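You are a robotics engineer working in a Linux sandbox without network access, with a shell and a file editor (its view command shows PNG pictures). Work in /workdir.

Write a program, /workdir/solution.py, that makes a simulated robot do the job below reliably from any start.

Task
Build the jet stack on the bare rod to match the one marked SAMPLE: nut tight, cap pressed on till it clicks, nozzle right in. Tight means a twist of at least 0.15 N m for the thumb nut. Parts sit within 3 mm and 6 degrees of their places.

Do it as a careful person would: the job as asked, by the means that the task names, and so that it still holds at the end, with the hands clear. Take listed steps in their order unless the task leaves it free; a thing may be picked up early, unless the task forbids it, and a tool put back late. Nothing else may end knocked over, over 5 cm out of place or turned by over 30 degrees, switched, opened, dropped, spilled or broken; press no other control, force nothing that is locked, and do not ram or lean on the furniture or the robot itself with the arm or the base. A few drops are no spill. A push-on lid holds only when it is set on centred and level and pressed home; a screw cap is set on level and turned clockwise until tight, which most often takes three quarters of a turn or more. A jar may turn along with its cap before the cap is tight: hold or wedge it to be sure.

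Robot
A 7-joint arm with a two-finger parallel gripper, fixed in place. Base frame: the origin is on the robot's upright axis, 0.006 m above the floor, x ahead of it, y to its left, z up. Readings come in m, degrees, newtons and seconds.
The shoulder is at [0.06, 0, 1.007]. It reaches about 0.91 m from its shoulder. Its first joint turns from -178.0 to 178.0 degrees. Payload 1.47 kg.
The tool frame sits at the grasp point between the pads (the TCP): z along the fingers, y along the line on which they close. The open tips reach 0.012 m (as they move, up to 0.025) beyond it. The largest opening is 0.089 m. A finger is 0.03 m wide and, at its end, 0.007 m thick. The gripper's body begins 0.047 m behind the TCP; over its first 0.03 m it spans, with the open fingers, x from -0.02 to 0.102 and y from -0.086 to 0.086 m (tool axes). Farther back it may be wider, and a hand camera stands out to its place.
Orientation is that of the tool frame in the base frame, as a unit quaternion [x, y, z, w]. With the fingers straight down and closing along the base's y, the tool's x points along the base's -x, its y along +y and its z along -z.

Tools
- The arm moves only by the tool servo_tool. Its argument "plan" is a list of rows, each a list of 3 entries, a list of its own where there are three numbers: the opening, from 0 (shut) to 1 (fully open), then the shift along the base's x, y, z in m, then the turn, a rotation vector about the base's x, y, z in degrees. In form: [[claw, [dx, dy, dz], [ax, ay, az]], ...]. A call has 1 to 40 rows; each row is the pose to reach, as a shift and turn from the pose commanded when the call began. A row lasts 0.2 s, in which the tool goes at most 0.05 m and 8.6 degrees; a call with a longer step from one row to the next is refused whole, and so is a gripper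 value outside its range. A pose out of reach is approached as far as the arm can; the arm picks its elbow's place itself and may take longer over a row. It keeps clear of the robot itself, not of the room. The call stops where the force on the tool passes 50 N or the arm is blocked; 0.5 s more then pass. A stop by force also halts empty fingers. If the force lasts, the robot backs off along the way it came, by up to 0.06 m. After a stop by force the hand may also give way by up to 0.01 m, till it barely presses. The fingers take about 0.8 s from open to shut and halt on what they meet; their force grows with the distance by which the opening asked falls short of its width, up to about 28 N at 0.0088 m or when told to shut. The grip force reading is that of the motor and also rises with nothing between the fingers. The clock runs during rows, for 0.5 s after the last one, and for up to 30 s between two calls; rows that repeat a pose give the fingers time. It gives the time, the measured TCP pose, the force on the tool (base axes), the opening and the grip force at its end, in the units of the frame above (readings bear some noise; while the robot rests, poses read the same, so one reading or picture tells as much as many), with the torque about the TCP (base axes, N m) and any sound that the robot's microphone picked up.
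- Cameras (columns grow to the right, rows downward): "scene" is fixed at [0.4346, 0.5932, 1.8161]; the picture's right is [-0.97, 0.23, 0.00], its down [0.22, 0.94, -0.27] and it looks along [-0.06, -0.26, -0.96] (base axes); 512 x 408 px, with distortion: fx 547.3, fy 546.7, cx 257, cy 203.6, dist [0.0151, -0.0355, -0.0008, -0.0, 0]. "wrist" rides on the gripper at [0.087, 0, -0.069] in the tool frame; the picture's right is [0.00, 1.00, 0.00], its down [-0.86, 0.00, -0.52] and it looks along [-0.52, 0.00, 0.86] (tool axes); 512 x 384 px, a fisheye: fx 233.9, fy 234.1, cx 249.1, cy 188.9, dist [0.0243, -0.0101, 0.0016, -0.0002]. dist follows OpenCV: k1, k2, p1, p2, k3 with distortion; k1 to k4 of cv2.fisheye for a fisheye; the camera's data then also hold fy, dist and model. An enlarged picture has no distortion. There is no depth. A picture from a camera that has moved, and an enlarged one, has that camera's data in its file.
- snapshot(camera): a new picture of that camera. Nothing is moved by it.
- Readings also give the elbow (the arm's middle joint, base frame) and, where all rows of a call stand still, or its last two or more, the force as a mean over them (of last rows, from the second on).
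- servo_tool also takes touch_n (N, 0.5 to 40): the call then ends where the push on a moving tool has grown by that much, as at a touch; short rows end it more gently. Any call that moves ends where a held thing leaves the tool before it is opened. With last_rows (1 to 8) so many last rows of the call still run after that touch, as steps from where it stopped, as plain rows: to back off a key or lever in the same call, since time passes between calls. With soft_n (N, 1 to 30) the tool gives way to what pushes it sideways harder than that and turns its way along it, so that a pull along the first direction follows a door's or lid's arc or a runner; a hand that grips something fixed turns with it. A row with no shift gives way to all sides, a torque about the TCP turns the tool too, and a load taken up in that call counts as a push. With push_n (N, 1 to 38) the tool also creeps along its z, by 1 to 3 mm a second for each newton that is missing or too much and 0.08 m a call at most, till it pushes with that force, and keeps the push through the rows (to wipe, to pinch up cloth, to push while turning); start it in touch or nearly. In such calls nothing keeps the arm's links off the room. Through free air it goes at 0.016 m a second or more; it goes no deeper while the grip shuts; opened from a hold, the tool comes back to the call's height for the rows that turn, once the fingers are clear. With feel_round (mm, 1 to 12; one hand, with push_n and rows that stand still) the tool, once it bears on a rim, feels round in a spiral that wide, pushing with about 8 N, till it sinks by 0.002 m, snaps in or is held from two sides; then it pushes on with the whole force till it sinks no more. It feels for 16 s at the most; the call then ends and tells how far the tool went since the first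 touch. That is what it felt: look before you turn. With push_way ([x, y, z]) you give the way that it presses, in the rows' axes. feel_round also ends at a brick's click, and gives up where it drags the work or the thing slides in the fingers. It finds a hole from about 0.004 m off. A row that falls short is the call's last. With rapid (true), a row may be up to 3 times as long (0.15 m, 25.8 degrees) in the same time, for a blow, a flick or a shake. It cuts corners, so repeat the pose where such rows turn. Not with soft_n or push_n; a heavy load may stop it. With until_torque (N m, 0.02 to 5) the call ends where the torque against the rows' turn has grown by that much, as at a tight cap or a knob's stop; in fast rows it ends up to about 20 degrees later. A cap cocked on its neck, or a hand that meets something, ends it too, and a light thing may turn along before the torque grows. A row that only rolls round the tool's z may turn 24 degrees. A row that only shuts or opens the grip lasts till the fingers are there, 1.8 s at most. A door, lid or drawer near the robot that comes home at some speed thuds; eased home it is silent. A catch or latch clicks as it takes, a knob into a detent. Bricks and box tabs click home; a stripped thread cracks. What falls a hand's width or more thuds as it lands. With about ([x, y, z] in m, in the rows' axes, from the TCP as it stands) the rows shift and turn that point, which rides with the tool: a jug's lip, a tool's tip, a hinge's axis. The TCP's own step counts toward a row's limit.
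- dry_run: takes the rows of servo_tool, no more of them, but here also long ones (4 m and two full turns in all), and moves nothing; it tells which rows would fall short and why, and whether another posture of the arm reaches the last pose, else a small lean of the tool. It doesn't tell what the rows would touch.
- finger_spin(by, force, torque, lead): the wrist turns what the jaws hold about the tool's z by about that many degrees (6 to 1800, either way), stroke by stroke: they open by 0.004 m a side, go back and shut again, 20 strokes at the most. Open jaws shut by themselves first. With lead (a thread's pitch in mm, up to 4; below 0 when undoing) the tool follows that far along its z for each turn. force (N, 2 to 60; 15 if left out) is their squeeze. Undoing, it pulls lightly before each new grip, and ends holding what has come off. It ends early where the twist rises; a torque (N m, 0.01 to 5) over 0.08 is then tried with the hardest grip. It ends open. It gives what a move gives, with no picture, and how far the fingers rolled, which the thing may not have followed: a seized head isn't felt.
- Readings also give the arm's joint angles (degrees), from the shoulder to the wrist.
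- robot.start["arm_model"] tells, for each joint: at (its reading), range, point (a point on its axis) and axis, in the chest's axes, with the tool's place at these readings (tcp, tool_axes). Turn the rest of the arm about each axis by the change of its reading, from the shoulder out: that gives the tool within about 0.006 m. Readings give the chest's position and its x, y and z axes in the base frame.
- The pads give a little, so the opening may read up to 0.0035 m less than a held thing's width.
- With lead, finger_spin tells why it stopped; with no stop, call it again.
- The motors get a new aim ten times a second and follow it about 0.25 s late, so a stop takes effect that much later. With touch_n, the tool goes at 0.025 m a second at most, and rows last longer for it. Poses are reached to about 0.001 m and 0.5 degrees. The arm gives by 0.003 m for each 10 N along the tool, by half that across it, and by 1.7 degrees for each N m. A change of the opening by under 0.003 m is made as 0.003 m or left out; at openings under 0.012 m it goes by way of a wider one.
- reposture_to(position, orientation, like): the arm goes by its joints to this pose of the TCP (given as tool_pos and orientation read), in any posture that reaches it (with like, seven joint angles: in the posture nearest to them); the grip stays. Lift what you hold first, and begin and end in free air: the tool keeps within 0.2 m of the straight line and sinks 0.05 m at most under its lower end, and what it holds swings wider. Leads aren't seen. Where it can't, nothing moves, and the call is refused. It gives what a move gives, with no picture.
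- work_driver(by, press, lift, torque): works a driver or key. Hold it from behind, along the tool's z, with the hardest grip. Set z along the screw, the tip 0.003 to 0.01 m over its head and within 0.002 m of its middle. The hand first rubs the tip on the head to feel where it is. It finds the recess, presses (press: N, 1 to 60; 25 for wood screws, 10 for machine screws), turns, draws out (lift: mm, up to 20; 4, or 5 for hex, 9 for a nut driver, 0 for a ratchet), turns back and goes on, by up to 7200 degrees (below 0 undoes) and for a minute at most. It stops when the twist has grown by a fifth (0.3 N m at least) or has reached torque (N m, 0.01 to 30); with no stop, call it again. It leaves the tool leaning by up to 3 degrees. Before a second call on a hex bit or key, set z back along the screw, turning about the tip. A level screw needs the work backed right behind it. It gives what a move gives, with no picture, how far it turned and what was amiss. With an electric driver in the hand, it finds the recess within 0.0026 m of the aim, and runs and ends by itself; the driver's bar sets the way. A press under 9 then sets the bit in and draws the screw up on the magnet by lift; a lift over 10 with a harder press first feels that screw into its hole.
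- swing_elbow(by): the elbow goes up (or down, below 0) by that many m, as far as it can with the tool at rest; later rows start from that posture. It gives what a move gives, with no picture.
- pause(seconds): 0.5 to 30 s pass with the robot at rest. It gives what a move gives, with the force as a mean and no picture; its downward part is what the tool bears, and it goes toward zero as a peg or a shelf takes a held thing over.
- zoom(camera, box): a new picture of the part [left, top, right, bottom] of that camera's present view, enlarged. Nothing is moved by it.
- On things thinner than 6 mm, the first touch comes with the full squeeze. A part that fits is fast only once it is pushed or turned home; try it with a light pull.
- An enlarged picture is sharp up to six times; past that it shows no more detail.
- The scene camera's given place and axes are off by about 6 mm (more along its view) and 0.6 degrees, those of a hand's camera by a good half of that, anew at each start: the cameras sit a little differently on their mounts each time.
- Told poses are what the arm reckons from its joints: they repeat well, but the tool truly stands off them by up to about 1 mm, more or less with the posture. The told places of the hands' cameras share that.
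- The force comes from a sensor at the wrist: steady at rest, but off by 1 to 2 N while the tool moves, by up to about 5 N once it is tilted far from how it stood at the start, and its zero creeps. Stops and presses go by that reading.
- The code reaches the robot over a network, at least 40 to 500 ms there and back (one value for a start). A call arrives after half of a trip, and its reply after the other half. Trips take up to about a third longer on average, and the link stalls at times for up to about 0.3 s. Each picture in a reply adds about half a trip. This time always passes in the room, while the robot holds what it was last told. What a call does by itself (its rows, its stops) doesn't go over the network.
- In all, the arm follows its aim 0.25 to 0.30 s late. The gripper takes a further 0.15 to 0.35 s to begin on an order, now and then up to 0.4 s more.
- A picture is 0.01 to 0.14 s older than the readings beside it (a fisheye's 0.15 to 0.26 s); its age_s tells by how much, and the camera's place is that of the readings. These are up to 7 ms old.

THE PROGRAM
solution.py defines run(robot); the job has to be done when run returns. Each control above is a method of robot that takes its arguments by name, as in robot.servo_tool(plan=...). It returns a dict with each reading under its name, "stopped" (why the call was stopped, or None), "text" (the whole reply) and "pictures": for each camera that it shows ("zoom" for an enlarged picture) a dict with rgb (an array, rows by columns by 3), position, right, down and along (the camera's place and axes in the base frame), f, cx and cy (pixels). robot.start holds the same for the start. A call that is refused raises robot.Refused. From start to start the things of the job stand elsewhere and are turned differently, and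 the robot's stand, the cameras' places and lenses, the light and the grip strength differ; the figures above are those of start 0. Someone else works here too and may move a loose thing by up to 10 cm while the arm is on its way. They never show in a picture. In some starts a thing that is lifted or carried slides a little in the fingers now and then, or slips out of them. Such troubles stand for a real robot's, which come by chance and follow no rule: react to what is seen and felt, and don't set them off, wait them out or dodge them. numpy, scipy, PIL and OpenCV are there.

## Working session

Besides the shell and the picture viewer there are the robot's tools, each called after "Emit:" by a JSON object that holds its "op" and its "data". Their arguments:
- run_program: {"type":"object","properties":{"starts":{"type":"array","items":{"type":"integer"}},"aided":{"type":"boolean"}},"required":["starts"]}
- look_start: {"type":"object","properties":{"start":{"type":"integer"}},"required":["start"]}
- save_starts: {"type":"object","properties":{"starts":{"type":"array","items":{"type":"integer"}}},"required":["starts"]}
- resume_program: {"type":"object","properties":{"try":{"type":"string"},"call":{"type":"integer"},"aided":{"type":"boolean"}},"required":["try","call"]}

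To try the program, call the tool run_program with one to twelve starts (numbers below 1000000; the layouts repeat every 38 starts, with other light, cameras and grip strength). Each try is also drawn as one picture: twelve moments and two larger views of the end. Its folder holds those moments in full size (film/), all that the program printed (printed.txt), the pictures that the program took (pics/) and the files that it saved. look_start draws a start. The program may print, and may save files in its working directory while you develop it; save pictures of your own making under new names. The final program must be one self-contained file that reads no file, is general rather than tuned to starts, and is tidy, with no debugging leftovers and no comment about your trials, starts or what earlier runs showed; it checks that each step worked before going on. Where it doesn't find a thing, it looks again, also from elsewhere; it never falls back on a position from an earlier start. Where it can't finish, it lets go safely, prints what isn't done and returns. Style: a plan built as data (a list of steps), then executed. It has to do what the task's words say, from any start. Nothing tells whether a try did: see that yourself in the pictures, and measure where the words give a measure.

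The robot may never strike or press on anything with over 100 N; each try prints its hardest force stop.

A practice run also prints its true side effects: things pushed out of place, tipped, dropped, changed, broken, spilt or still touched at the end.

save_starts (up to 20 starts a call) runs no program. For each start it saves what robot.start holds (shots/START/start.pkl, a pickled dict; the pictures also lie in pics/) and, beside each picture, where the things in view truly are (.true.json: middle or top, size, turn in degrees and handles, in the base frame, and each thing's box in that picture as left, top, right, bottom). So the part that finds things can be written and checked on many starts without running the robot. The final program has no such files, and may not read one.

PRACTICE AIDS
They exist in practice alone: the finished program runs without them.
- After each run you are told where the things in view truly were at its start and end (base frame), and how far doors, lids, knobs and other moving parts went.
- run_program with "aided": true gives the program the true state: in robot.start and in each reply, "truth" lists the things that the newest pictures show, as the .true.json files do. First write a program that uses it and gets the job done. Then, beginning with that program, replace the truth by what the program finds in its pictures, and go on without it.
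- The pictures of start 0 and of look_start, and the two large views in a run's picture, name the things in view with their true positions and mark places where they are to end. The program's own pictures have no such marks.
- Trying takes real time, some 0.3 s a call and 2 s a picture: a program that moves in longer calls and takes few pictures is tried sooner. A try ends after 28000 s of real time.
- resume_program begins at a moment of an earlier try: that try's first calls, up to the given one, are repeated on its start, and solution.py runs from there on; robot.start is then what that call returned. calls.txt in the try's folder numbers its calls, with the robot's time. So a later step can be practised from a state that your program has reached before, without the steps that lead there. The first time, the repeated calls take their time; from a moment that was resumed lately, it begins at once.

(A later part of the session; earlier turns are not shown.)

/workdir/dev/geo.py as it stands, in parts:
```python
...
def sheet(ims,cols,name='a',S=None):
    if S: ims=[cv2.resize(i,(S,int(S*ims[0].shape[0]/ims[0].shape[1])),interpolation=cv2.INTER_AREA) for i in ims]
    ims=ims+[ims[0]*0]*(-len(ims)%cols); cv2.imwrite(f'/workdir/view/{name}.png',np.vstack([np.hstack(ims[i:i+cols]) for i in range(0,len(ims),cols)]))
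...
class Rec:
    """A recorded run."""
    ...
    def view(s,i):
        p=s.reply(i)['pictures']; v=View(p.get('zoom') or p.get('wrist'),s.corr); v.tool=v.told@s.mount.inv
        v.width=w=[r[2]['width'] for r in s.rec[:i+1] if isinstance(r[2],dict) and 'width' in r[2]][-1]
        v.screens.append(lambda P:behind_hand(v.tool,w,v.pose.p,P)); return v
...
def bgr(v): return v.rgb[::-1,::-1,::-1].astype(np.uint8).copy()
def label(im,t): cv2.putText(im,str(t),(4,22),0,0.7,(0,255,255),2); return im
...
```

```bash
cd /workdir && grep -n -B8 -A3 "fell short" runs/027_start21/log.txt | grep -v -e scan -e track | cut -c1-260; echo; grep -n -B9 -A3 "on its way" runs/027_start23/log.txt | cut -c1-300
```

```text
334-  #162 pause {'seconds': 0.5} t 299.8 p [718.5  54.2 812.4] F [-0.4  0.   0.3] M [-0.01 -0.06  0.04] w 56.8 0.1 J [  15   37   -8   98  -35   30 -102]  
335-  #163 zoom {'box': [179, 87, 325, 233]}
337-pick wide skirt 0.7752 [-0.94 -0.39  0.05] lean 0.0
338-  #164 servo_tool {'rows': 1, 'd': [-0.9, 0.2, 0.0]} t 300.9 p [717.5  54.2 812.4] F [-0.4  0.   0.2] M [-0.01 -0.05  0.04] w 56.8 0.0 J [  15   37   -8   98  -36   30 -101]  
339-  #165 servo_tool {'touch_n': 3.0, 'rows': 13, 'd': [0.0, 0.0, -48.1]} t 304.1 p [720.5  55.2 769.6] F [0.  0.  0.2] M [-0.02 -0.01  0.02] w 56.8 0.0 J [ 16  43  -9  97 -38  26 -98] {'the wrist leant on something, up to 16 N': ''} 
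340-  #166 pause {'seconds': 0.5} t 305.1 p [720.5  55.2 769.6] F [-0.2  0.   0.2] M [-0.02 -0.03  0.03] w 56.8 0.1 J [ 16  43  -9  97 -38  26 -98] {'the wrist leant on something, up to 14 N': ''} 
341-  #167 servo_tool {'rows': 6, 'd': [-2.1, -1.5, 42.8]} t 306.9 p [715.9  53.1 807.1] F [-0.2  0.1 -0.1] M [-0.03 -0.06  0.03] w 56.8 0.1 J [  14   38   -7   98  -36   30 -102] {'the wrist leant on something, up to 14 N': ''} 
342:PRINT Could not put the wide skirt in its place: the arm fell short
343-  #168 pause {'seconds': 0.5} t 308.1 p [715.8  52.9 806.8] F [-0.3  0.   0.1] M [-0.02 -0.06  0.04] w 56.8 0.0 J [  14   38   -7   98  -36   30 -102]  
344-STEP put the wide skirt in its place
345-MARK 168 168
346-  #169 servo_tool {'touch_n': 8, 'rows': 1, 'd': [-7.8, -2.8, 21.5]} t 309.7 p [707.4  49.7 828.8] F [ 0.1  0.4 -0.1] M [-0.08 -0.02  0.  ] w 56.8 0.1 J [  13   34   -5   99  -34   34 -104]  
347-  #170 pause {'seconds': 0.5} t 310.8 p [707.4  49.8 828.6] F [-0.1  0.2  0.2] M [-0.04 -0.02  0.01] w 56.8 0.2 J [  13   34   -5   99  -34   34 -104]  
348:PRINT One view of the bench is left out: the arm fell short
349-  #171 servo_tool {'rows': 12, 'd': [-167.2, 71.7, 208.3]} t 313.8 p [ 539.9  122.1 1037.1] F [-0.5  0.   0.4] M [ 0.   -0.06  0.01] w 56.8 0.1 J [  11    3    3  101    0   76 -136]  
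350-  #172 pause {'seconds': 0.5} t 314.9 p [ 540.2  121.8 1036.8] F [-0.2  0.   0.3] M [-0.02 -0.02  0.  ] w 56.8 0.1 J [  11    3    3  101    0   76 -136]  
351-  #173 snapshot {}

499-   track [ 0.07 -0.05  0.08  0.02 -0.06 -0.01]
500-seated narrowest chimney 0.8448 [-0.26  0.7  -0.43] 0.4161
501-STEP put the narrowest skirt in its place
502-MARK 250 250
503-  #251 servo_tool {'rows': 21, 'd': [138.9, -58.0, 25.9]} t 478.6 p [488.5 318.2 977.7] F [-0.1 -0.1 -0.6] M [0.04 0.01 0.  ] w 35.2 0.1 J [ 26   3   4 116  23  50 -21]  
504-  #252 servo_tool {'rows': 21, 'd': [141.3, -162.4, 40.4]} t 483.4 p [ 628.9  156.  1017.1] F [-0.7 -0.2  0.5] M [-0.07 -0.03 -0.04] w 35.2 0.1 J [ 16   4  -8 116  49  39  96]  
505-  #253 servo_tool {'rows': 8, 'd': [186.6, 33.5, -173.8]} t 485.8 p [815.6 189.5 843.7] F [-0.5  0.2  0.3] M [-0.11 -0.01 -0.04] w 35.2 0.1 J [13 54 -6 69 58 37 98]  
506-  #254 servo_tool {'touch_n': 8, 'rows': 2, 'd': [12.4, 5.0, -36.5]} t 487.7 p [821.7 190.7 826.6] F [-3.  -1.3 -0.4] M [-0.08  0.02 -0.07] w 34.8 0.1 J [13 57 -6 66 59 36 97]  STOP stopped in row 1: TOUCH
507-  #255 pause {'seconds': 0.5} t 488.8 p [821.1 191.1 827.4] F [-1.2 -1.5 -1.1] M [-0.12  0.01 -0.05] w 35.2 0.1 J [13 57 -6 66 58 37 98]  
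508:PRINT Could not put the narrowest skirt in its place: the hand met something on its way
509-STEP put the narrowest skirt in its place
510-MARK 255 255
511-  #256 servo_tool {'rows': 22, 'd': [-476.7, 151.1, 204.3]} t 493.9 p [ 344.3  342.8 1032.3] F [ 0.  -0.4 -0.4] M [0.06 0.03 0.01] w 35.2 0.0 J [ 49  -6   1 113   0  73 149]  
```

```bash
cd /workdir && grep -n "scan.*narrowest skirt\|^STEP\|PRINT\|^room\|^calib" runs/027_start23/log.txt | cut -c1-200; echo; grep -n "^scan" runs/027_start23/log.txt | cut -c1-120 | tail -32; sed -n 325,333p runs/027_start21/log.txt | cut -c1-220; grep "^room\|^calib" runs/027_start21/log.txt; grep -l "leant" runs/02[2-7]*/log.txt
```

```text
9:STEP measure the stand
43:calib [349.11 375.72 729.81] -38.6748 [ 0.89 -3.48 -7.43] [ 0.08 -0.24  0.08] 0.2211
44:room [-150.5   125.48    0.  ] [-0.    0.   -0.01] -0.216 0.176
45:STEP put the widest chimney in its place
63:scan [-58.96  87.89   0.  ] narrowest skirt 0.4862 0.0
67:scan [-33.99 101.33   0.  ] narrowest skirt 0.4774 0.0
124:scan [-52.28  98.85   0.  ] narrowest skirt 0.7904 0.0
158:STEP put the splash ring in its place
193:STEP put the widest skirt in its place
229:STEP put the wide chimney in its place
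263:STEP put the wide skirt in its place
299:STEP put the narrow chimney in its place
317:PRINT Could not put the narrow chimney in its place: stopped in row 5: the held thing left the tool
319:STEP put the narrow chimney in its place
333:scan [-50.33  92.36   0.  ] narrowest skirt 0.7384 0.0
365:scan [149.16 162.86   0.  ] narrowest skirt 0.5 90.0
387:scan [294.2  160.22   0.  ] narrowest skirt 0.1983 142.0
394:scan [445.89 162.14   0.  ] narrowest skirt 0.5926 90.0
397:scan [150.19 162.14   0.  ] narrowest skirt 0.2393 142.0
431:STEP put the narrow skirt in its place
467:STEP put the narrowest chimney in its place
501:STEP put the narrowest skirt in its place
508:PRINT Could not put the narrowest skirt in its place: the hand met something on its way
509:STEP put the narrowest skirt in its place
518:scan [-37.79 104.11   0.  ] narrowest skirt 0.6713 0.0
521:scan [104.3  167.48   0.  ] narrowest skirt 0.2088 142.0
537:scan [-58.95 166.65   0.  ] narrowest skirt 0.4283 90.0
540:scan [156.09 166.65   0.  ] narrowest skirt 0.2143 142.0
551:scan [299.97 164.05   0.  ] narrowest skirt 0.2144 142.0
586:STEP put the thumb nut in its place
620:STEP tighten the thumb nut
643:STEP put the cold cap in its place
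677:STEP press the cold cap on till it clicks
697:STEP put the ejector nozzle in its place
732:STEP push the ejector nozzle right in
752:STEP take the hand clear
755:PRINT The stack is built: nut tight, cap clicked on, nozzle right in.

72:scan [117.69 -82.99   0.  ] widest skirt 0.7765 0.0
76:scan [209.85 -10.03   0.  ] wide chimney 0.7718 0.0
80:scan [173.37 101.33   0.  ] ejector nozzle 0.7135 90.0
84:scan [ 207.93 -123.31    0.  ] thumb nut 0.8392 0.0
88:scan [234.81  45.65   0.  ] narrowest chimney 0.7489 0.0
92:scan [-237.52  -75.31   -0.  ] widest chimney 0.775 0.0
101:scan [282.68  33.5    0.  ] narrow skirt 0.7452 0.0
105:scan [374.85 -37.55   0.  ] cold cap 0.8497 0.0
115:scan [-317.33 -106.72    0.  ] splash ring 0.762 0.0
124:scan [-52.28  98.85   0.  ] narrowest skirt 0.7904 0.0
328:scan [  -2.33 -111.15    0.  ] narrow chimney 0.7057 0.0
333:scan [-50.33  92.36   0.  ] narrowest skirt 0.7384 0.0
337:scan [ 206.95 -124.59    0.  ] thumb nut 0.8401 0.0
342:scan [ 59.11 132.68   0.  ] narrow skirt 0.9313 90.0
348:scan [170.47 100.04   0.  ] ejector nozzle 0.7307 90.0
356:scan [ 33.94 160.94   0.  ] narrowest chimney 0.6141 0.0
359:scan [-52.47 162.86   0.  ] narrowest chimney 0.3372 90.0
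365:scan [149.16 162.86   0.  ] narrowest skirt 0.5 90.0
376:scan [282.68  33.49   0.  ] narrow skirt 0.7376 0.0
380:scan [374.85 -37.56   0.  ] cold cap 0.87 0.0
384:scan [230.84  45.01   0.  ] narrowest chimney 0.7442 0.0
387:scan [294.2  160.22   0.  ] narrowest skirt 0.1983 142.0
394:scan [445.89 162.14   0.  ] narrowest skirt 0.5926 90.0
397:scan [150.19 162.14   0.  ] narrowest skirt 0.2393 142.0
518:scan [-37.79 104.11   0.  ] narrowest skirt 0.6713 0.0
521:scan [104.3  167.48   0.  ] narrowest skirt 0.2088 142.0
525:scan [173.43 102.19   0.  ] ejector nozzle 0.7965 90.0
529:scan [ 207.99 -122.47    0.  ] thumb nut 0.8134 0.0
537:scan [-58.95 166.65   0.  ] narrowest skirt 0.4283 90.0
540:scan [156.09 166.65   0.  ] narrowest skirt 0.2143 142.0
548:scan [374.86 -37.57   0.  ] cold cap 0.8587 0.0
551:scan [299.97 164.05   0.  ] narrowest skirt 0.2144 142.0
  #158 zoom {'box': [194, 126, 310, 242]}
   track [-0.07 -0.13 -0.19 -0.1  -0.03  0.03]
seated wide chimney 0.823 [0.64 0.38 0.15] 0.3616
STEP put the wide skirt in its place
MARK 158 158
  #159 servo_tool {'rows': 28, 'd': [17.1, -61.2, -12.8]} t 294.2 p [597.1   6.  879.5] F [-0.4  0.2  0.4] M [-0.03 -0.06  0.03] w 56.8 0.0 J [ 17  13 -14 119 -11  39 -34]  
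  #160 servo_tool {'rows': 11, 'd': [105.6, 37.6, -54.0]} t 297.0 p [702.8  42.9 825.5] F [-0.2  0.2  0.4] M [-0.02 -0.03  0.03] w 56.8 0.1 J [ 16  34  -9 102 -31  31 -92]  
  #161 servo_tool {'touch_n': 8, 'rows': 3, 'd': [16.0, 10.7, -13.0]} t 298.7 p [718.8  54.7 812.5] F [-0.2  0.  -0.1] M [-0.03 -0.05  0.04] w 56.8 0.0 J [  15   37   -8   98  -35   30 -102]  
begin get at the wide skirt 4.691 0.0059 29.0
calib [589.03  99.56 735.63] -104.9484 [-2.46 -0.58  5.05] [ 0.01 -0.03 -0.12] 0.5099
room [-150.52  125.56   -0.  ] [-0.    0.    0.02] -0.216 0.178
runs/027_start21/log.txt
```

```bash
cd /workdir && cat src/40_model.py src/35_find.py
```

```text
# ---------------------------------------------------------------- the robot and the room

FULL_OPENING = 0.0888


def hand_axes(yaw, tilt):
    """Fingers down and the camera looking toward yaw; tilt leans the hand over to its camera."""
    return turn(Z, yaw) @ turn(Y, 180 - tilt)


def finger_reach(width):
    """How far the tips stand beyond the TCP; they draw back as the jaws open."""
    return np.interp(width / MM, (0, 15, 23, 36, 49, 63, 76, 89), (24.5, 25.2, 25.1, 24.3, 22.9, 20.3, 16.8, 12)) * MM


def loft(sections, gap):
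    """Points on the skin round rectangles (z, x from, x to, y from, y to)."""
    points = []
    for a, b in zip(np.array(sections, float), np.array(sections[1:], float)):
        for level, (z, x0, x1, y0, y1) in enumerate(np.linspace(a, b, int(np.abs(b - a).max() / gap) + 2)):
            x, y = np.meshgrid(np.linspace(x0, x1, int((x1 - x0) / gap) + 2),
                               np.linspace(y0, y1, int((y1 - y0) / gap) + 2))
            skin = np.ones(x.shape, bool)
            skin[1:-1, 1:-1] = not points
            if level or not points:
                points.append(np.c_[x[skin], y[skin], np.full(skin.sum(), z)])
    return np.vstack(points) * MM


HAND_BODY = np.vstack([
    loft([(-47, -20, 20, -50, 50), (-60, -22, 22, -56, 56), (-150, -37, 37, -54, 54), (-180, -37, 37, -52, 52)], 12),
    loft([(-83, -55, -30, -16, 16), (-120, -55, -30, -16, 16)], 9),
    loft([(-62, 96, 100, -13, 13), (-75, 75, 107, -13, 13), (-85, 68, 112, -13, 13),
          (-98, 52, 91, -13, 13), (-128, 30, 45, -7, 7)], 8)])


@lru_cache(64)
def hand_points(width):
    """The hand's skin in the tool frame."""
    tip, pad = finger_reach(width) / MM, width / 2 / MM
    knuckle = 57 + 0.7 * pad
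    finger = loft([(tip, -13, 13, pad, pad + 7), (tip - 2, -15, 15, pad, pad + 7), (tip - 36, -15, 15, pad, pad + 11),
                   (tip - 43, -13, 13, pad, pad + 18), (tip - 70, -8, 8, pad + 10, knuckle),
                   (tip - 85, -8, 8, pad + 10, knuckle)], 8)
    return np.vstack([finger, finger * (1, -1, 1), HAND_BODY])


def behind_hand(tool, width, eye, points):
    """Which points the fingers or the palm hide from the hand camera."""
    tip, pad = finger_reach(width) / MM, width / 2 / MM
    finger = [((-16, pad + 1, -50), (16, pad + 12, tip + 1)), ((-14, pad + 1, -70), (14, 90, tip - 40))]
    boxes = finger + [((a[0], -b[1], a[2]), (b[0], -a[1], b[2])) for a, b in finger] + [((-22, -58, -150), (22, 58, -45))]
    eye = tool.inv(eye)
    rays = tool.inv(points) - eye + 1e-12
    hidden = np.zeros(rays.shape[:-1], bool)
    for low, high in np.array(boxes) * MM:
        a, b = (low - eye) / rays, (high - eye) / rays
        hidden |= np.maximum(np.minimum(a, b).max(-1), 0) < np.minimum(np.maximum(a, b).min(-1), 1)
    return hidden


def behind_posts(posts, eye, points, margin):
    """Which points upright posts (x, y, top, radius) hide from eye."""
    rays, hidden = eye - points, np.zeros(points.shape[:-1], bool)
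    run, rise = flat(rays), np.maximum(rays[..., 2], 1e-6)
    for post in posts:
        under = np.minimum((post[2] + margin - points[..., 2]) / rise, 1)
        nearest = np.clip(((post[:3] - points) * run).sum(-1) / ((run * run).sum(-1) + 1e-12), 0, np.maximum(under, 0))
        hidden |= (under > 0) & (apart(points + rays * nearest[..., None], post[:3]) < post[3] + margin)
    return hidden


class Chain:
    """The arm's kinematics, for many postures at once."""

    def __init__(self, start):
        model, chest = start["arm_model"], Pose(start["chest position"], np.transpose(start["chest axes"]))
        self.at, self.range = np.array(model["at"]), np.array(model["range"])
        self.points, self.axes = chest(model["point"]), unit(model["axis"]) @ chest.R.T
        self.tool = chest @ Pose(model["tcp"], np.transpose(model["tool_axes"]))
        self.shoulder = self.points[0]

    def forward(self, joints):
        """The tool's places and axes, and the places and axes of the joints."""
        joints = np.atleast_2d(joints)
        R, p = np.tile(np.eye(3), (len(joints), 1, 1)), np.zeros((len(joints), 3))
        places, axes = [], []
        for point, axis, by in zip(self.points, self.axes, np.radians(joints - self.at).T):
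            places.append(R @ point + p)
            axes.append(R @ axis)
            R = R @ Rotation.from_rotvec(np.outer(by, axis)).as_matrix()
            p = places[-1] - R @ point
        return R @ self.tool.p + p, R @ self.tool.R, np.stack(places, 1), np.stack(axes, 1)

    def poses(self, joints):
        return [Pose(p, R) for p, R in zip(*self.forward(joints)[:2])]

    def solve(self, poses, like=None):
        """Elbow-up joints for each pose (from like on, if given), and how awkward they are:
        about 0 for an easy posture, infinite where there is none."""
        goal_p, goal_R = np.array([pose.p for pose in poses]), np.array([pose.R for pose in poses])
        joints = self.first_guess(goal_p, goal_R) if like is None else np.zeros((len(poses), 7)) + like
        joints[:, 0] += joints[:, 2] * np.cos(np.radians(joints[:, 1]))
        joints[:, 2] = 0
        free = [0, 1, 3, 4, 5, 6]
        for _ in range(30):
            p, R, places, axes = self.forward(joints)
            miss = np.c_[goal_p - p, 0.3 * Rotation.from_matrix(goal_R @ R.transpose(0, 2, 1)).as_rotvec()]
            slopes = np.dstack([np.cross(axes, p[:, None] - places), 0.3 * axes])[:, free]
            if np.abs(miss).max() < 1e-4:
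                break
            step = np.degrees(np.linalg.solve(slopes @ slopes.transpose(0, 2, 1) + 1e-4 * np.eye(6),
                                              slopes @ miss[..., None]))[..., 0]
            joints[:, free] += step / np.maximum(np.abs(step).max(1, keepdims=True) / 25, 1)
        if like is None:
            joints = (joints + 180) % 360 - 180
        spare = np.minimum(joints - self.range[:, 0], self.range[:, 1] - joints).min(1)
        agility = np.linalg.svd(slopes, compute_uv=False)[:, -1]
        folded = joints[:, 3] - 140
        strain = np.clip(1 - spare / 25, 0, 1) + np.clip(1 - agility / 0.09, 0, 1) * 2 + np.clip(folded / 15, 0, 2)
        possible = (np.abs(miss).max(1) < 3e-4) & (spare > 5) & (agility > 0.015) & (folded < 25)
        return joints, np.where(possible & (joints[:, 3] > 28), strain, np.inf)

    def first_guess(self, places, axes):
        wrist = places - 0.25 * axes[:, :, 2] - self.shoulder
        out = np.hypot(wrist[:, 0], wrist[:, 1]) - 0.06
        bend = np.degrees(np.arccos(np.minimum(np.hypot(out, wrist[:, 2]) / 0.65, 0.97)))
        joints = np.zeros((len(places), 7))
        joints[:, 0] = heading(wrist.T)
        joints[:, 1] = 80 - heading((out, wrist[:, 2])) - 1.1 * bend
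        joints[:, 3] = 23 + 2 * bend
        joint_axes = self.forward(joints)[3]
        forearm, hinge = joint_axes[:, 4], joint_axes[:, 5]
        along, aside, under = ((axes[:, :, 2] * v).sum(1) for v in (forearm, hinge, np.cross(hinge, forearm)))
        side = np.where(under < -np.abs(aside), -1, 1)
        joints[:, 4] = heading((under * side, aside * side))
        joints[:, 5] = heading((along, np.hypot(under, aside) * side))
        roll = self.forward(joints)[1].transpose(0, 2, 1) @ axes
        joints[:, 6] = heading((roll[:, 0, 0], roll[:, 1, 0]))
        return joints


class Room:
    """What stands on the bench, as upright posts (x, y, top, radius), with the wall behind."""

    def __init__(self, chain, stand, sample, front, wall):
        self.chain, self.stand, self.sample = chain, stand, sample
        self.front, self.wall = front, wall
        self.loose, self.built = {}, []

    @property
    def level(self):
        return self.stand.p[2]

    @property
    def back(self):
        return self.stand.R[:, 1]

    def add(self, part, pose):
        """Puts a loose part on the map. The wall, which is reckoned on the near side, must lie behind it."""
        self.loose[part] = pose
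        self.wall += np.clip(0.5 * MM - self.gap_to_wall(pose(hull(part))), 0, 6 * MM)

    def posts(self, without=()):
        posts = [self.stand_posts(self.sample, PARTS, sign=True)]
        if STAND not in without:
            posts.append(self.stand_posts(self.stand, self.built))
        for part, pose in self.loose.items():
            if part not in without:
                rise = np.sqrt(1.0001 - pose.axis[2] ** 2) * part.radius
                spots = pose(np.outer((0.15, 0.5, 0.85) if part is NOZZLE else (0, 1), Z * part.height))
                posts.append([(*(spot + Z * rise), part.radius) for spot in spots])
        return np.vstack(posts)

    @staticmethod
    def stand_posts(stand, parts, sign=False):
        posts = [(0, 0, ROD_TOP / MM, 3), (0, 0, 36, 22), (0, 0, 30, 33), (41, 0, 29, 13), (0, 0, 6, 54)]
        posts += [(x, y, 9, 22) for x in (-36, 36) for y in (-32, 32)]
        posts += [(0, 0, (p.seat + p.height) / MM, p.radius / MM) for p in parts if p is not NOZZLE]
        posts += [(x, 0, 26, 10) for x in (56, 68) if NOZZLE in parts]
        posts += [(x, -25, 41, 6) for x in range(-152, -54, 6) if sign]
        posts = np.array(posts) * MM
        return np.c_[stand(posts[:, :3]), posts[:, 3]]

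    @staticmethod
    def gap_to_posts(points, posts, within=0.04):
        """The least distance between points and posts, up to within."""
        points = points[points[:, 2] < posts[:, 2].max() + within]
        if len(points):
            outside = np.maximum(points.min(0) - posts[:, :3], (posts[:, :3] - points.max(0)) * (1, 1, 0))
            posts = posts[(outside - np.outer(posts[:, 3], (1, 1, 0))).max(1) < within]
        for x, y, top, radius in posts:
            low = points[points[:, 2] < top + within]
            if len(low):
                aside, above = np.hypot(low[:, 0] - x, low[:, 1] - y) - radius, low[:, 2] - top
                within = min(within, np.hypot(np.maximum(aside, 0), np.maximum(above, 0)).min())
        return within

    def gap_to_wall(self, points):
        return self.wall - ((points - self.stand.p) @ self.back).max()

    def hand_gap(self, points, posts):
        return min(self.gap_to_wall(points), self.gap_to_posts(points, posts))

    def travel_gap(self, points, posts):
        """Also counts the layer over the bench where a part may stand that is not on the map."""
        return min(self.hand_gap(points, posts), points[:, 2].min() - self.level - TALLEST)

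    def arm_gaps(self, joints, posts):
        """For each posture, the room round the wrist and the forearm."""
        p, R, places, axes = self.chain.forward(joints)
        spine = [p - R[:, :, 2] * back for back in (0.2, 0.25)]
        spine += [places[:, 5] + axes[:, 5] * aside for aside in (-0.06, 0, 0.06)]
        spine += [places[:, 5] - axes[:, 4] * back for back in (0.08, 0.16, 0.24)]
        return np.array([min(self.gap_to_wall(s), self.gap_to_posts(s, posts, 0.1), s[:, 2].min() - self.level) - 0.05
                         for s in np.stack(spine, 1)])


# ---------------------------------------------------------------- finding things in a picture

def ground(frame, xs, ys, cell, height=0.0):
    """A level grid of points in frame, rows along its y."""
    x, y = np.meshgrid(np.arange(*xs, cell), np.arange(*ys, cell))
    return frame(np.dstack([x, y, np.full_like(x, height)]))


def tints(colours):
    """Warmth (red over blue), redness (red over green) and brightness, all as logarithms."""
    red, green, blue = np.moveaxis(np.log(colours + 6), -1, 0)
    return red - blue, red - green, np.log(colours.mean(-1) + 6)


def mat_tints(colours):
    """The usual tints of the blue mat among colours."""
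    warmth, redness, light = tints(colours)
    blue = (warmth < -0.35) & (light > 3.2)
    if blue.sum() < 50:
        raise Trouble("the bench is not in view")
    return [np.median(tint[blue]) for tint in (warmth, redness, light)]


def ring_mean(image, inner, outer):
    r = np.hypot(*np.mgrid[-outer:outer + 1, -outer:outer + 1])
    ring = (r >= inner) & (r <= outer)
    return cv2.filter2D(image.astype(np.float32), -1, ring / ring.sum())


def spot_stands(view, level):
    """Rough places of the bare stand (steel on a deep blue plate) and of the sample (on a red plate)."""
    points = ground(Pose(Z * level), (-0.4, 1.0), (-1.0, 1.0), 4 * MM)
    colours, seen = view.colours(points), view.shows(points)
    warmth, redness, _ = tints(colours)
    mat_warmth, mat_redness, _ = mat_tints(colours[seen])
    blue = seen & (warmth < mat_warmth / 2)
    deep = blue & (redness - warmth > mat_redness - mat_warmth + 0.12)
    red = ring_mean(seen & (redness > 0.9), 8, 13) * np.minimum(ring_mean(blue, 20, 30), 0.3) / 0.3
    bare = ring_mean(deep, 9, 12) * ring_mean(seen & ~blue, 0, 6) * ring_mean(blue, 18, 24)
    bare *= cv2.dilate(red, np.ones((151, 151))) > 0.2
    if bare.max() < 0.2:
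        raise Trouble("the stands are not in view")
    stand = points[np.unravel_index(bare.argmax(), bare.shape)]
    red *= apart(points, stand) < 0.42
    return stand, points[np.unravel_index(red.argmax(), red.shape)]


def loosely(shift, spin=0.0, lean=0.0, rise=None):
    """Likely nudges of a pose: sideways, up, leaning and about the upright."""
    sizes = np.r_[shift, shift, shift if rise is None else rise, np.radians([lean, lean, spin])]
    return np.diag(sizes)[sizes > 0]


def fit_stand(view, shape, guess, reach, yaws, rises):
    """Finds a stand within reach of guess, turned by one of yaws and higher by one of rises."""
    sight = (guess.p - view.pose.p) / (guess.p - view.pose.p)[2]
    turned = [Pose(guess.p, turn(Z, yaw) @ guess.R) for yaw in yaws]
    pose = first(search(view, shape, turned, reach, 2 * MM))[1]
    pose = first(search(view, shape, [pose + sight * rise for rise in rises], 5 * MM, 0.8 * MM))[1]
    match, pose = refine(view, shape, pose, loosely(5 * MM, 3, 0.4), (5, 3, 2, 1.2, 0.8))
    note("fit_stand", match, pose.p * 1e3, rotvec(pose.R))
    if match < 0.4:
        raise Trouble("the stand does not look as it should")
    return pose


def first(found):
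    if not found:
        raise Trouble("the camera does not see enough")
    return found[0]


def bench_edges(views, stand):
    """Where the mat ends in front of the stand and behind it, at the wall (along the stand's y)."""
    cell, half = 2 * MM, 0.34
    points = ground(stand, (-0.3, 0.3), (-half, half), cell)
    blue = seen = 0
    for view in views:
        colours, shown = view.colours(points), view.shows(points)
        blue = blue + (shown & (tints(colours)[0] < mat_tints(colours[shown])[0] / 2)).sum(1)
        seen = seen + shown.sum(1)
    ys = np.arange(-half, half, cell)[(blue < 0.25 * seen) & (seen > 60)]
    if not (ys < -0.08).any() or not (ys > 0.08).any():
        raise Trouble("the bench's edges are not in view")
    return ys[ys < -0.08].max(), ys[ys > 0.08].min() - cell


def blobs(view, room, spot, reach):
    """Rough places of what stands out from the mat within reach of spot, the nearest first."""
    cell, x = 2 * MM, room.stand.inv(spot)[0]
    points = ground(room.stand, (x - reach - 0.05, x + reach + 0.05), (room.front + 9 * MM, room.wall - 5 * MM), cell)
    colours = view.colours(points)
    seen = view.shows(points) & ~behind_posts(room.posts(), view.pose.p, points, 5 * MM)
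    odd = seen & (tints(colours)[0] > 0.55 * mat_tints(colours[seen])[0])
    on_mat = ring_mean(seen & ~odd, 19, 23) >= 0.6 * ring_mean(seen, 19, 23)
    _, _, boxes, centres = cv2.connectedComponentsWithStats(cv2.dilate(odd.astype(np.uint8), np.ones((3, 3))))
    places = [view.lift(view.project(points[row, column]), points[row, column] + Z * 0.015) - Z * 0.015
              for box, (column, row) in zip(boxes[1:], centres[1:].astype(int)) if box[4] > 24 and on_mat[row, column]]
    return sorted((place for place in places if apart(place, spot) < reach), key=lambda place: apart(place, spot))


def fit_part(view, part, poses, reach, freedom, normal=Z):
    """The best fit of a part near any of poses: how well its edges and its metal match, and its pose."""
    fits = [(0.0, poses[0])]
    for _, pose in search(view, part.shape, poses, reach, 1.2 * MM, normal)[:4]:
        try:
            pose = first(search(view, part.shape, [pose], min(reach, 12 * MM), 0.5 * MM, normal))[1]
            fits.append(refine(view, part.shape, pose, freedom))
        except Trouble:
            continue
    match, pose = max(fits, key=lambda fit: fit[0])
    return match * (match > 0 and has_colour(view, part, pose)), pose


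def has_colour(view, part, pose):
    """Whether a part at pose is of the right metal: steel is grey, copper and brass are warm."""
    line = Outline(view, part.shape, pose)
    step = line.normals * 0.8 * MM / view.pixel_size(pose.p)
    warmth = np.maximum(*(tints(sample(view.rgb, line.pixels + side))[0] for side in (step, -step)))
    return (np.median(warmth) > 0.35) == (part.metal != "steel")


def fit_resting(view, part, poses, reach):
    lying = abs(poses[0].axis[2]) < 0.9
    return fit_part(view, part, poses, reach, loosely(2 * MM, 6 * lying, 0, 0.5 * MM))


def rolled(part, poses):
    """Adds the ways in which the nozzle's flats can be turned."""
    return [pose @ Pose(R=turn(Z, roll)) for pose in poses for roll in range(0, 60 if part is NOZZLE else 1, 10)]


def fit_held(view, part, pose):
    """Fits a part that may have slid or swung between the pads."""
    x, y, z = view.tool.R.T
    freedom = np.array([[*x * 2 * MM, 0, 0, 0], [*y * 0.5 * MM, 0, 0, 0], [*z * 2 * MM, 0, 0, 0],
                        [0, 0, 0, *x * 0.01], [0, 0, 0, *y * 0.06], [0, 0, 0, *z * 0.01], [0, 0, 0, *pose.axis * 0.06]])
    fit = fit_part(view, part, rolled(part, [pose]), 0.01, freedom, view.pose.axis)
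    if fit[0] > 0.6:
        return fit
    centre = Pose(middle(part, pose))
    poses = [Pose(centre.p + view.pose.axis * farther * MM, turn(y, swung)) @ centre.inv @ pose
             for farther in range(-12, 13, 4) for swung in range(-40, 41, 8)]
    return max(fit, fit_part(view, part, poses, 0.015, freedom, view.pose.axis), key=lambda fit: fit[0])


def fit_seated(view, part, seat, outs):
    """Fits a part that stands out of its seat by about one of outs."""
    freedom = loosely(1.5 * MM, 2 * (part is NOZZLE), 2)
    return fit_part(view, part, rolled(part, [seat + seat.axis * out for out in outs]), 6 * MM, freedom,
                    np.cross(seat.axis, np.cross(seat.axis, view.pose.axis)))


def is_seated(pose, seat, within):
    off = seat.inv(pose.p)
    return np.hypot(*off[:2]) < 2.2 * MM and -2.5 * MM < off[2] < within and angle(pose.axis, seat.axis) < 5.5


def identify(view, spot, choices):
    """Which of choices (part, lean) is on the bench near spot, as (match, pose, part)."""
    fits = [(0.0, None, None)]
    for part, lean in choices:
        poses = [resting(part, spot, turn(Z, yaw) @ turn(Y, lean)) for yaw in range(0, 360 if lean % 180 else 1, 8)]
        fits.append((*fit_resting(view, part, poses, part.radius + 0.012), part))
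        note(*(("      ?", part.name, lean, fits[-1][0]) if fits[-1][0] > 0.35 else ()))
    return max(fits, key=lambda fit: fit[0])
```

```bash
cd /workdir && cat src/30_view.py; sed -n 319,400p runs/027_start23/log.txt | grep -v -e track -e pause | cut -c1-130; cat dev/geo.py
```

```text
# ---------------------------------------------------------------- pictures

class View:
    """A picture with the pose (right, down, along) and the lens of its camera."""

    def __init__(self, picture, correction=Pose()):
        self.rgb = np.asarray(picture["rgb"], np.float32)
        axes = np.c_[picture["right"], picture["down"], picture["along"]]
        self.told = Pose(picture["position"], Rotation.from_matrix(axes).as_matrix())
        self.pose = self.told @ correction
        self.focal = np.array([picture["f"], picture.get("fy", picture["f"])])
        self.centre = np.array([picture["cx"], picture["cy"]])
        self.fisheye = picture.get("model") == "fisheye"
        self.dist = np.asarray(picture.get("dist", np.zeros(5)), float)
        self.size = np.array(self.rgb.shape[1::-1])
        self.tool = None
        self.screens = []
        self.ridge_maps = {}

    def project(self, points, pose=None):
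        x, y, z = np.moveaxis((pose or self.pose).inv(points), -1, 0)
        k = self.dist
        if self.fisheye:
            r = np.hypot(x, y) + 1e-12
            a = np.minimum(np.arctan2(r, z), 1.7)
            scale = a * np.polyval([k[3], k[2], k[1], k[0], 1], a * a) / r
            x, y = x * scale, y * scale
        else:
            x, y = x / np.maximum(z, 1e-3), y / np.maximum(z, 1e-3)
            r2 = np.minimum(x * x + y * y, 1)
            scale = np.polyval([k[4], k[1], k[0], 1], r2)
            x, y = (x * scale + 2 * k[2] * x * y + k[3] * (r2 + 2 * x * x),
                    y * scale + 2 * k[3] * x * y + k[2] * (r2 + 2 * y * y))
        return np.stack([x, y], -1) * self.focal + self.centre

    def shows(self, points, border=3):
        """Which points lie in the picture and not behind one of its screens."""
        pixels = self.project(points)
        inside = ((pixels >= border) & (pixels < self.size - border)).all(-1)
        inside &= unit(points - self.pose.p) @ self.pose.axis > 0.5
        for hides in self.screens:
            inside &= ~hides(points)
        return inside

    def screen(self, shape, pose):
        """Leaves out what a shape at pose hides."""
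        self.screens.append(lambda points: shape.hides(pose.inv(self.pose.p), pose.inv(points)))

    def pixel_size(self, point):
        return max(self.pose.inv(point)[2], 0.03) / self.focal[0]

    def colours(self, points):
        return sample(self.rgb, self.project(points))

    def lift(self, pixel, near, normal=Z):
        """The point seen at pixel, in the plane through near."""
        plane = swing(Z, normal + 1e-9 * X)[:, :2].T
        for _ in range(6):
            here = self.project(near)
            slope = (self.project(near + plane * 1e-4) - here) / 1e-4
            step = np.linalg.lstsq(slope.T, pixel - here, rcond=None)[0] @ plane
            near = near + step / max(1, np.linalg.norm(step) / 0.1)
        return near

    def ridges(self, shrink):
        """Edge strength in the shrunk picture, for each of eight directions across the edge."""
        if shrink not in self.ridge_maps:
            image = cv2.resize(self.rgb, None, fx=1 / shrink, fy=1 / shrink, interpolation=cv2.INTER_AREA)
            image = cv2.GaussianBlur(image, (0, 0), 0.7)
            grid = np.dstack(np.meshgrid(*map(np.arange, image.shape[1::-1])))
            dx, dy = (cv2.Scharr(image, -1, *order) / 32 for order in ((1, 0), (0, 1)))
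            whole = (dx * dx + dy * dy).sum(2) + 1e-6
            maps = []
            for a in np.arange(8) * np.pi / 8:
                way = np.float32([np.cos(a), np.sin(a)])
                slope = np.linalg.norm(dx * way[0] + dy * way[1], axis=2)
                crest = slope >= np.maximum(sample(slope, grid + way), sample(slope, grid - way))
                ridge = crest * clearness(slope, image) * (slope * slope / whole) ** 2
                maps.append(np.maximum(ridge, 0.7 * cv2.dilate(ridge, np.ones((3, 3)))))
            self.ridge_maps[shrink] = np.array(maps)
        return self.ridge_maps[shrink]


def clearness(slope, colour):
    """From 0 for grain to 1 for a plain edge."""
    contrast = slope / (colour.mean(-1) + 40)
    return contrast ** 2 / (contrast ** 2 + 0.05 ** 2)


def sample(image, pixels):
    grid = np.clip(pixels, -9, 9999).reshape(len(pixels), -1, 2).astype(np.float32)
    values = cv2.remap(image, grid, None, cv2.INTER_LINEAR, borderMode=cv2.BORDER_REPLICATE)
    return values.reshape(pixels.shape[:-1] + image.shape[2:])


class Outline:
    """The visible edges of a shape, laid over a picture."""

    def __init__(self, view, shape, pose, spacing=5):
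        size = view.pixel_size(pose.p)
        points, ways = shape.edges(pose.inv(view.pose.p), max(spacing * size, 0.6 * MM))
        seen = view.shows(pose(points))
        self.view, self.points, self.share = view, points[seen], seen.mean()
        self.pixels = view.project(pose(self.points))
        along = view.project(pose(self.points + ways[seen] * 1e-4)) - self.pixels
        self.length = np.minimum(np.linalg.norm(along, axis=1) * size / 1e-4, 1)
        self.along = unit(along)
        self.normals = self.along[:, ::-1] * (1, -1)

    def across(self, pose, camera=None):
        """How far each edge point moves across its edge, in pixels, with the shape at pose."""
        return ((self.view.project(pose(self.points), camera) - self.pixels) * self.normals).sum(1)


class Trace(Outline):
    """An outline with the edges that the picture has within reach (pixels) of each of its points."""
    STEP = 0.5

    def __init__(self, view, shape, pose, reach):
        super().__init__(view, shape, pose)
        if len(self.points) < 12:
            raise Trouble("the camera does not see enough")
        self.offsets = np.arange(-reach - 4, reach + 4.1, self.STEP)
        line = self.pixels[:, None] + self.normals[:, None] * self.offsets[:, None]
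        image = cv2.GaussianBlur(view.rgb, (0, 0), 0.8)
        colour = np.mean([sample(image, line + self.along[:, None] * s) for s in (-2, -1, 0, 1, 2)], 0)
        slope = np.linalg.norm(np.gradient(colour, self.STEP, axis=1), axis=2)
        left, right = np.roll(slope, 1, 1), np.roll(slope, -1, 1)
        self.strength = ((slope > left) & (slope >= right)) * clearness(slope, colour)
        self.strength[:, [0, -1]] = 0
        bend = np.minimum(left - 2 * slope + right, -1e-6)
        self.peaks = self.offsets + self.STEP * np.clip(0.5 * (left - right) / bend, -1, 1)

    def nearest(self, across, blur):
        """The picture's best edge near each point, and how well it supports that point."""
        support = self.strength * np.exp(-0.5 * ((self.peaks - across[:, None]) / blur) ** 2)
        best = np.arange(len(across)), support.argmax(1)
        return self.peaks[best], support[best] * self.length


def search(view, shape, poses, reach, detail, normal=Z):
    """Slides each pose by up to reach in its plane to where its edges match best, down to
    the size detail. Gives (match, pose) pairs, the best first."""
    size = view.pixel_size(poses[0].p)
    shrink = max(1, round(detail / size))
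    span = int(reach / size / shrink) + 1
    ridges = np.pad(view.ridges(shrink), ((0, 0), (span, span + 1), (span, span + 1)))
    found = []
    for pose in poses:
        line = Outline(view, shape, pose, 3 * shrink)
        if line.share < 0.3:
            continue
        cells = ((line.pixels + 0.5) / shrink).astype(int)
        ways = np.round(np.arctan2(line.normals[:, 1], line.normals[:, 0]) * 8 / np.pi).astype(int) % 8
        match = sum(float(length) * ridges[way, v:v + 2 * span + 1, u:u + 2 * span + 1]
                    for (u, v), way, length in zip(cells, ways, line.length)) / line.length.sum()
        slide = (np.array(np.unravel_index(match.argmax(), match.shape)[::-1]) - span) * shrink
        middle = pose(line.points.mean(0))
        found.append((match.max(), pose + (view.lift(view.project(middle) + slide, middle, normal) - middle)))
    return sorted(found, key=lambda pair: -pair[0])


def refine(view, shape, pose, freedom, blurs=(5, 3, 2, 1.2, 0.8)):
    """Fits a pose to a fraction of a pixel. Each row of freedom is a likely nudge of it.
    Gives the share of the edges that match, and the pose."""
    start, amount = pose, np.zeros(len(freedom))
    for blur in blurs:
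        trace = Trace(view, shape, pose, 4 * blur)
        for _ in range(3):
            across = trace.across(pose)
            slopes = np.array([trace.across(pose.nudged(row * 0.01)) - across for row in freedom]) * 100
            target, support = trace.nearest(across, blur)
            weighted = slopes * support / (3 * blur) ** 2
            amount += np.linalg.solve(weighted @ slopes.T + np.eye(len(amount)),
                                      weighted @ (target - across) - amount)
            pose = start.nudged(amount @ freedom)
    return trace.nearest(trace.across(pose), 1)[1].sum() / trace.length.sum(), pose


def calibrate(sightings, shape):
    """From (view, pose found in it) pairs of one upright shape: its true pose, the error
    of the hand camera's mount, and how many pixels the two leave unexplained."""
    lines = [Outline(view, shape, pose, 15) for view, pose in sightings]
    guess = upright(sightings[0][1])

    def unpack(x):
        return guess.nudged(np.r_[x[:3], 0, 0, x[3]]), Pose().nudged(x[4:])

    def misses(x):
        pose, correction = unpack(x)
        return np.concatenate([line.across(pose, line.view.told @ correction) for line in lines])

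    x = least_squares(lambda x: np.r_[misses(x) / 5, x[4:7] / (4 * MM), x[7:] / 0.006],
                      np.zeros(10), x_scale=1e-3).x
    return *unpack(x), misses(x).std()

STEP put the narrow chimney in its place
MARK 165 165
  #166 servo_tool {'rows': 12, 'd': [-29.0, -16.6, 68.3]} t 300.6 p [ 254.3  284.4 1031.6] F [-0.2  0.  -0.4] M [ 0.   -0.01  0.01
  #168 snapshot {}
  #169 zoom {'box': [205, 92, 289, 176]}
      ? narrow chimney 0 0.7057
scan [  -2.33 -111.15    0.  ] narrow chimney 0.7057 0.0
  #170 zoom {'box': [278, 167, 362, 251]}
      ? narrowest chimney 0 0.3746
      ? narrowest skirt 0 0.7384
scan [-50.33  92.36   0.  ] narrowest skirt 0.7384 0.0
  #171 zoom {'box': [107, 143, 191, 227]}
      ? thumb nut 0 0.8401
scan [ 206.95 -124.59    0.  ] thumb nut 0.8401 0.0
  #172 zoom {'box': [238, 201, 322, 285]}
      ? narrow skirt 90 0.9313
      ? narrowest skirt 90 0.5186
scan [ 59.11 132.68   0.  ] narrow skirt 0.9313 90.0
  #173 zoom {'box': [186, 210, 270, 294]}
      ? narrow chimney 90 0.5384
      ? thumb nut 0 0.3532
      ? ejector nozzle 90 0.7307
scan [170.47 100.04   0.  ] ejector nozzle 0.7307 90.0
  #174 servo_tool {'rows': 4, 'd': [50.4, 63.1, 0.4]} t 315.6 p [ 305.   347.3 1031.9] F [-0.3  0.1 -0.1] M [-0.02 -0.02  0.  ] w 
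  #176 snapshot {}
  #177 zoom {'box': [237, 183, 321, 267]}
      ? narrowest chimney 0 0.6141
scan [ 33.94 160.94   0.  ] narrowest chimney 0.6141 0.0
  #178 zoom {'box': [277, 166, 361, 250]}
scan [-52.47 162.86   0.  ] narrowest chimney 0.3372 90.0
  #179 zoom {'box': [190, 203, 274, 287]}
      ? narrow chimney 90 0.4963
      ? narrow skirt 90 0.484
      ? narrowest skirt 90 0.5
scan [149.16 162.86   0.  ] narrowest skirt 0.5 90.0
  #180 servo_tool {'rows': 21, 'd': [126.8, -67.8, 6.9]} t 335.7 p [ 431.5  280.1 1038.7] F [-0.4  0.  -0.2] M [-0.01 -0.04  0.01]
  #181 servo_tool {'rows': 21, 'd': [105.6, -113.8, -5.7]} t 340.6 p [ 537.2  165.6 1033.5] F [-0.6  0.  -0.7] M [-0.02 -0.07  0.0
  #182 servo_tool {'rows': 4, 'd': [12.4, -20.0, -1.4]} t 342.1 p [ 549.6  146.1 1032. ] F [-0.4 -0.1 -0.5] M [ 0.01 -0.05  0.01] 
  #184 snapshot {}
  #185 zoom {'box': [217, 127, 301, 211]}
      ? narrow skirt 0 0.7376
      ? narrowest chimney 0 0.3939
scan [282.68  33.49   0.  ] narrow skirt 0.7376 0.0
  #186 zoom {'box': [160, 89, 244, 173]}
      ? cold cap 0 0.87
scan [374.85 -37.56   0.  ] cold cap 0.87 0.0
  #187 zoom {'box': [246, 133, 330, 217]}
      ? narrowest chimney 0 0.7442
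scan [230.84  45.01   0.  ] narrowest chimney 0.7442 0.0
  #188 zoom {'box': [210, 183, 294, 267]}
scan [294.2  160.22   0.  ] narrowest skirt 0.1983 142.0
  #189 zoom {'box': [137, 183, 221, 267]}
      ? narrow chimney 90 0.5424
      ? narrow skirt 90 0.479
      ? narrowest chimney 90 0.5088
      ? narrowest skirt 90 0.5926
scan [445.89 162.14   0.  ] narrowest skirt 0.5926 90.0
  #190 zoom {'box': [279, 183, 363, 267]}
scan [150.19 162.14   0.  ] narrowest skirt 0.2393 142.0
  #191 reposture_to {} t 373.8 p [212.8 214.2 869.8] F [-0.8 -0.1  0.9] M [ 0.06 -0.03  0.07] w 36.0 0.0 J [ 78 -20   0 156 -34  6
  #192 servo_tool {'rows': 6, 'd': [58.5, 80.9, -58.1]} t 375.6 p [272.2 294.3 811.5] F [-1.2 -0.1  1.2] M [ 0.07 -0.05  0.09] w 3
begin get at the narrow chimney 1.2817 0.0214 36.0
import pickle,glob,sys
for f in sorted(glob.glob('/workdir/src/*.py')): exec(compile(open(f).read(),f,'exec'))
def note(*a): a and print(*[round(float(x),3) if isinstance(x,(float,np.floating)) else x for x in a])
np.set_printoptions(precision=2,suppress=True,linewidth=170)
CORR=Pose().nudged(np.array([-1.24,.55,5.44,.12,1.31,-.33])*1e-3)
try: CORR=Pose().nudged(np.load('/workdir/dev/corr0.npy'))
except Exception: pass
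def V(r,n): return View(pickle.load(open(glob.glob(f'/workdir/runs/{r:03d}_*/{n}.pkl')[0],'rb')),CORR)
def draw(v,shape,pose,gap=None,k=1):
    P,_=shape.edges(pose.inv(v.pose.p),gap or 9*v.pixel_size(pose.p)); im=cv2.resize(v.rgb[:,:,::-1].astype(np.uint8),None,fx=k,fy=k,interpolation=cv2.INTER_CUBIC)
    for u in (v.project(pose(P))+.5)*k-.5: cv2.circle(im,tuple(np.round(np.clip(u,-99,9999)*16).astype(int)),10,(0,255,0),-1,cv2.LINE_AA,4)
    return im[::-1,::-1].copy()
def sheet(ims,cols,name='a',S=None):
    if S: ims=[cv2.resize(i,(S,int(S*ims[0].shape[0]/ims[0].shape[1])),interpolation=cv2.INTER_AREA) for i in ims]
    ims=ims+[ims[0]*0]*(-len(ims)%cols); cv2.imwrite(f'/workdir/view/{name}.png',np.vstack([np.hstack(ims[i:i+cols]) for i in range(0,len(ims),cols)]))
def geofit(views,build,x0,free=None,blurs=(8,6,4,3,2,1.5,1,1,.8),handeye=False,jit=0.08):
    """build(x)->(shape,pose); x in mm. Each view may shift a little."""
    x=np.array(x0,float); free=list(range(len(x))) if free is None else free; nv=len(views); sh=np.zeros((nv,3)); he=np.r_[CORR.p,np.radians(rotvec(CORR.R))]*1e3
    def cam(i,sh,he): return (views[i].told@Pose().nudged(he*1e-3))+sh*1e-3
    for b in blurs:
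        s,p=build(x); alt=[]
        for j in free:
            y=x.copy(); y[j]+=1e-4; alt.append(build(y))
        Js=[];rs=[];sup=[]
        for i,v in enumerate(views):
            v.pose=cam(i,sh[i],he)
            try: t=Trace(v,s,p,int(3*b))
            except Trouble: continue
            gap=max(5*v.pixel_size(p.p),.6*MM); eye=p.inv(v.pose.p)
            allp=lambda s:np.vstack([bd.edges(eye,gap)[0] for bd in s.bodies])
            A=allp(s); D={tuple(a):k for k,a in enumerate(A)}; idx=[D[tuple(a)] for a in t.points]
            J=np.zeros((len(idx),len(free)+3*nv+6))
            for k,(s2,p2) in enumerate(alt):
                A2=allp(s2); A2=A2 if len(A2)==len(A) else A
                J[:,k]=((v.project(p2(A2[idx]))-t.pixels)*t.normals).sum(1)/1e-4
            for k in range(3): J[:,len(free)+3*i+k]=t.across(p,cam(i,sh[i]+np.eye(3)[k]*1e-3,he))/1e-3
            if handeye:
                for k in range(6): J[:,-6+k]=t.across(p,cam(i,sh[i],he+np.eye(6)[k]*1e-3))/1e-3
            r,w=t.nearest(np.zeros(len(idx)),b); sup.append(w.sum()/t.length.sum()); w=np.sqrt(w)/b/3
            Js.append(J*w[:,None]); rs.append(r*w)
        pr=np.r_[[0.01 if j<3 else (b>2.5)*20+.5 for j in free],np.ones(3*nv)/jit,np.ones(6)*.1]
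        d=np.linalg.lstsq(np.vstack(Js+[np.diag(pr)]),np.r_[np.concatenate(rs),np.zeros(len(free)),-sh.ravel()/jit,np.zeros(6)],rcond=None)[0]
        x[free]+=d[:len(free)]; sh+=d[len(free):-6].reshape(-1,3); he+=d[-6:]
    for i,v in enumerate(views): v.pose=cam(i,sh[i],he)
    return x,sh,he,np.array(sup)
import re,os
from PIL import Image
class Rec:
    """A recorded run."""
    def __init__(s,d):
        s.d=glob.glob(f'/workdir/runs/{d}')[0]; s.rec=pickle.load(open(s.d+'/rec.pkl','rb')); s.log=open(s.d+'/log.txt').read().splitlines()
        nums=lambda l:np.array([float(x) for x in re.findall(r'-?\d+\.?\d*(?:e-?\d+)?',l)])
        c=[nums(l) for l in s.log if l.startswith('calib')]
        s.num=dict(zip([i for i,r in enumerate(s.rec) if isinstance(r[2],dict) and r[2]['pictures']],sorted({int(f.split('_')[0]) for f in os.listdir(s.d+'/pics')})))
        s.corr=Pose(); s.start=s.reply(0); s.chain=Chain(s.start)
        s.mount=Pose((.0866,.00014,-.0696),Rotation.from_rotvec([-24.39,-24.38,87.6],degrees=True).as_matrix())
        if c:
            c=c[-1]; s.stand=Pose(c[:3]*MM,turn(Z,c[3])); s.corr=Pose().nudged(np.r_[c[4:7]*MM,np.radians(c[7:10])])
            r=[nums(l) for l in s.log if l.startswith('room ')][-1]
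            s.room=Room(s.chain,s.stand,s.stand@Pose((-.15,.125,0)),r[-2],r[-1])
        s.truth={t['name']:t for t in s.rec[0][2].get('truth',[])}
    def reply(s,i):
        r=dict(s.rec[i][2]); r['pictures']={k:dict(v,rgb=np.array(Image.open(f'{s.d}/pics/{s.num[i]:03d}_{k}.png').convert('RGB'))) for k,v in r['pictures'].items()}; return r
    def view(s,i):
        p=s.reply(i)['pictures']; v=View(p.get('zoom') or p.get('wrist'),s.corr); v.tool=v.told@s.mount.inv
        v.width=w=[r[2]['width'] for r in s.rec[:i+1] if isinstance(r[2],dict) and 'width' in r[2]][-1]
        v.screens.append(lambda P:behind_hand(v.tool,w,v.pose.p,P)); return v
    def tagged(s,tag):
        out=[];last=None
        for l in s.log:
            m=re.match(r'  #(\d+) (zoom|snapshot)',l)
            if m: last=int(m[1])
            elif l.startswith(tag): out.append((last,l[len(tag):].strip()))
        return out
def bgr(v): return v.rgb[::-1,::-1,::-1].astype(np.uint8).copy()
def label(im,t): cv2.putText(im,str(t),(4,22),0,0.7,(0,255,255),2); return im
def layout(s):
    """(arm, room) of a saved start, from the truth."""
    import types
    L=pickle.load(open('/workdir/dev/lay2.pkl','rb'))[s]; d=pickle.load(open(f'/workdir/shots/{s}/start.pkl','rb'))
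    arm=Arm(types.SimpleNamespace(start=d)); st=Pose(L['p'],turn(Z,L['yaw'])); room=Room(arm.chain,st,st@Pose((-.15,.125,0)),-.216,.177)
    for p in PARTS:
        t=L['T'].get(p.name)
        if t: room.add(p,resting(p,np.r_[t['centre'][:2],st.p[2]],turn(Z,t['yaw'])@turn(Y,90) if p is NOZZLE else np.eye(3)))
    return arm,room
```

```bash
cd /workdir && cat > /tmp/a.py <<'E'
exec(open('/workdir/dev/geo.py').read())
r=Rec('027_start23')
ims=[label(cv2.resize(bgr(r.view(i)),(400,400)),i) for i in (168,172,176,177,178,179,188,189)]
sheet(ims,4)
E
python /tmp/a.py
```

```text
(no output)
```

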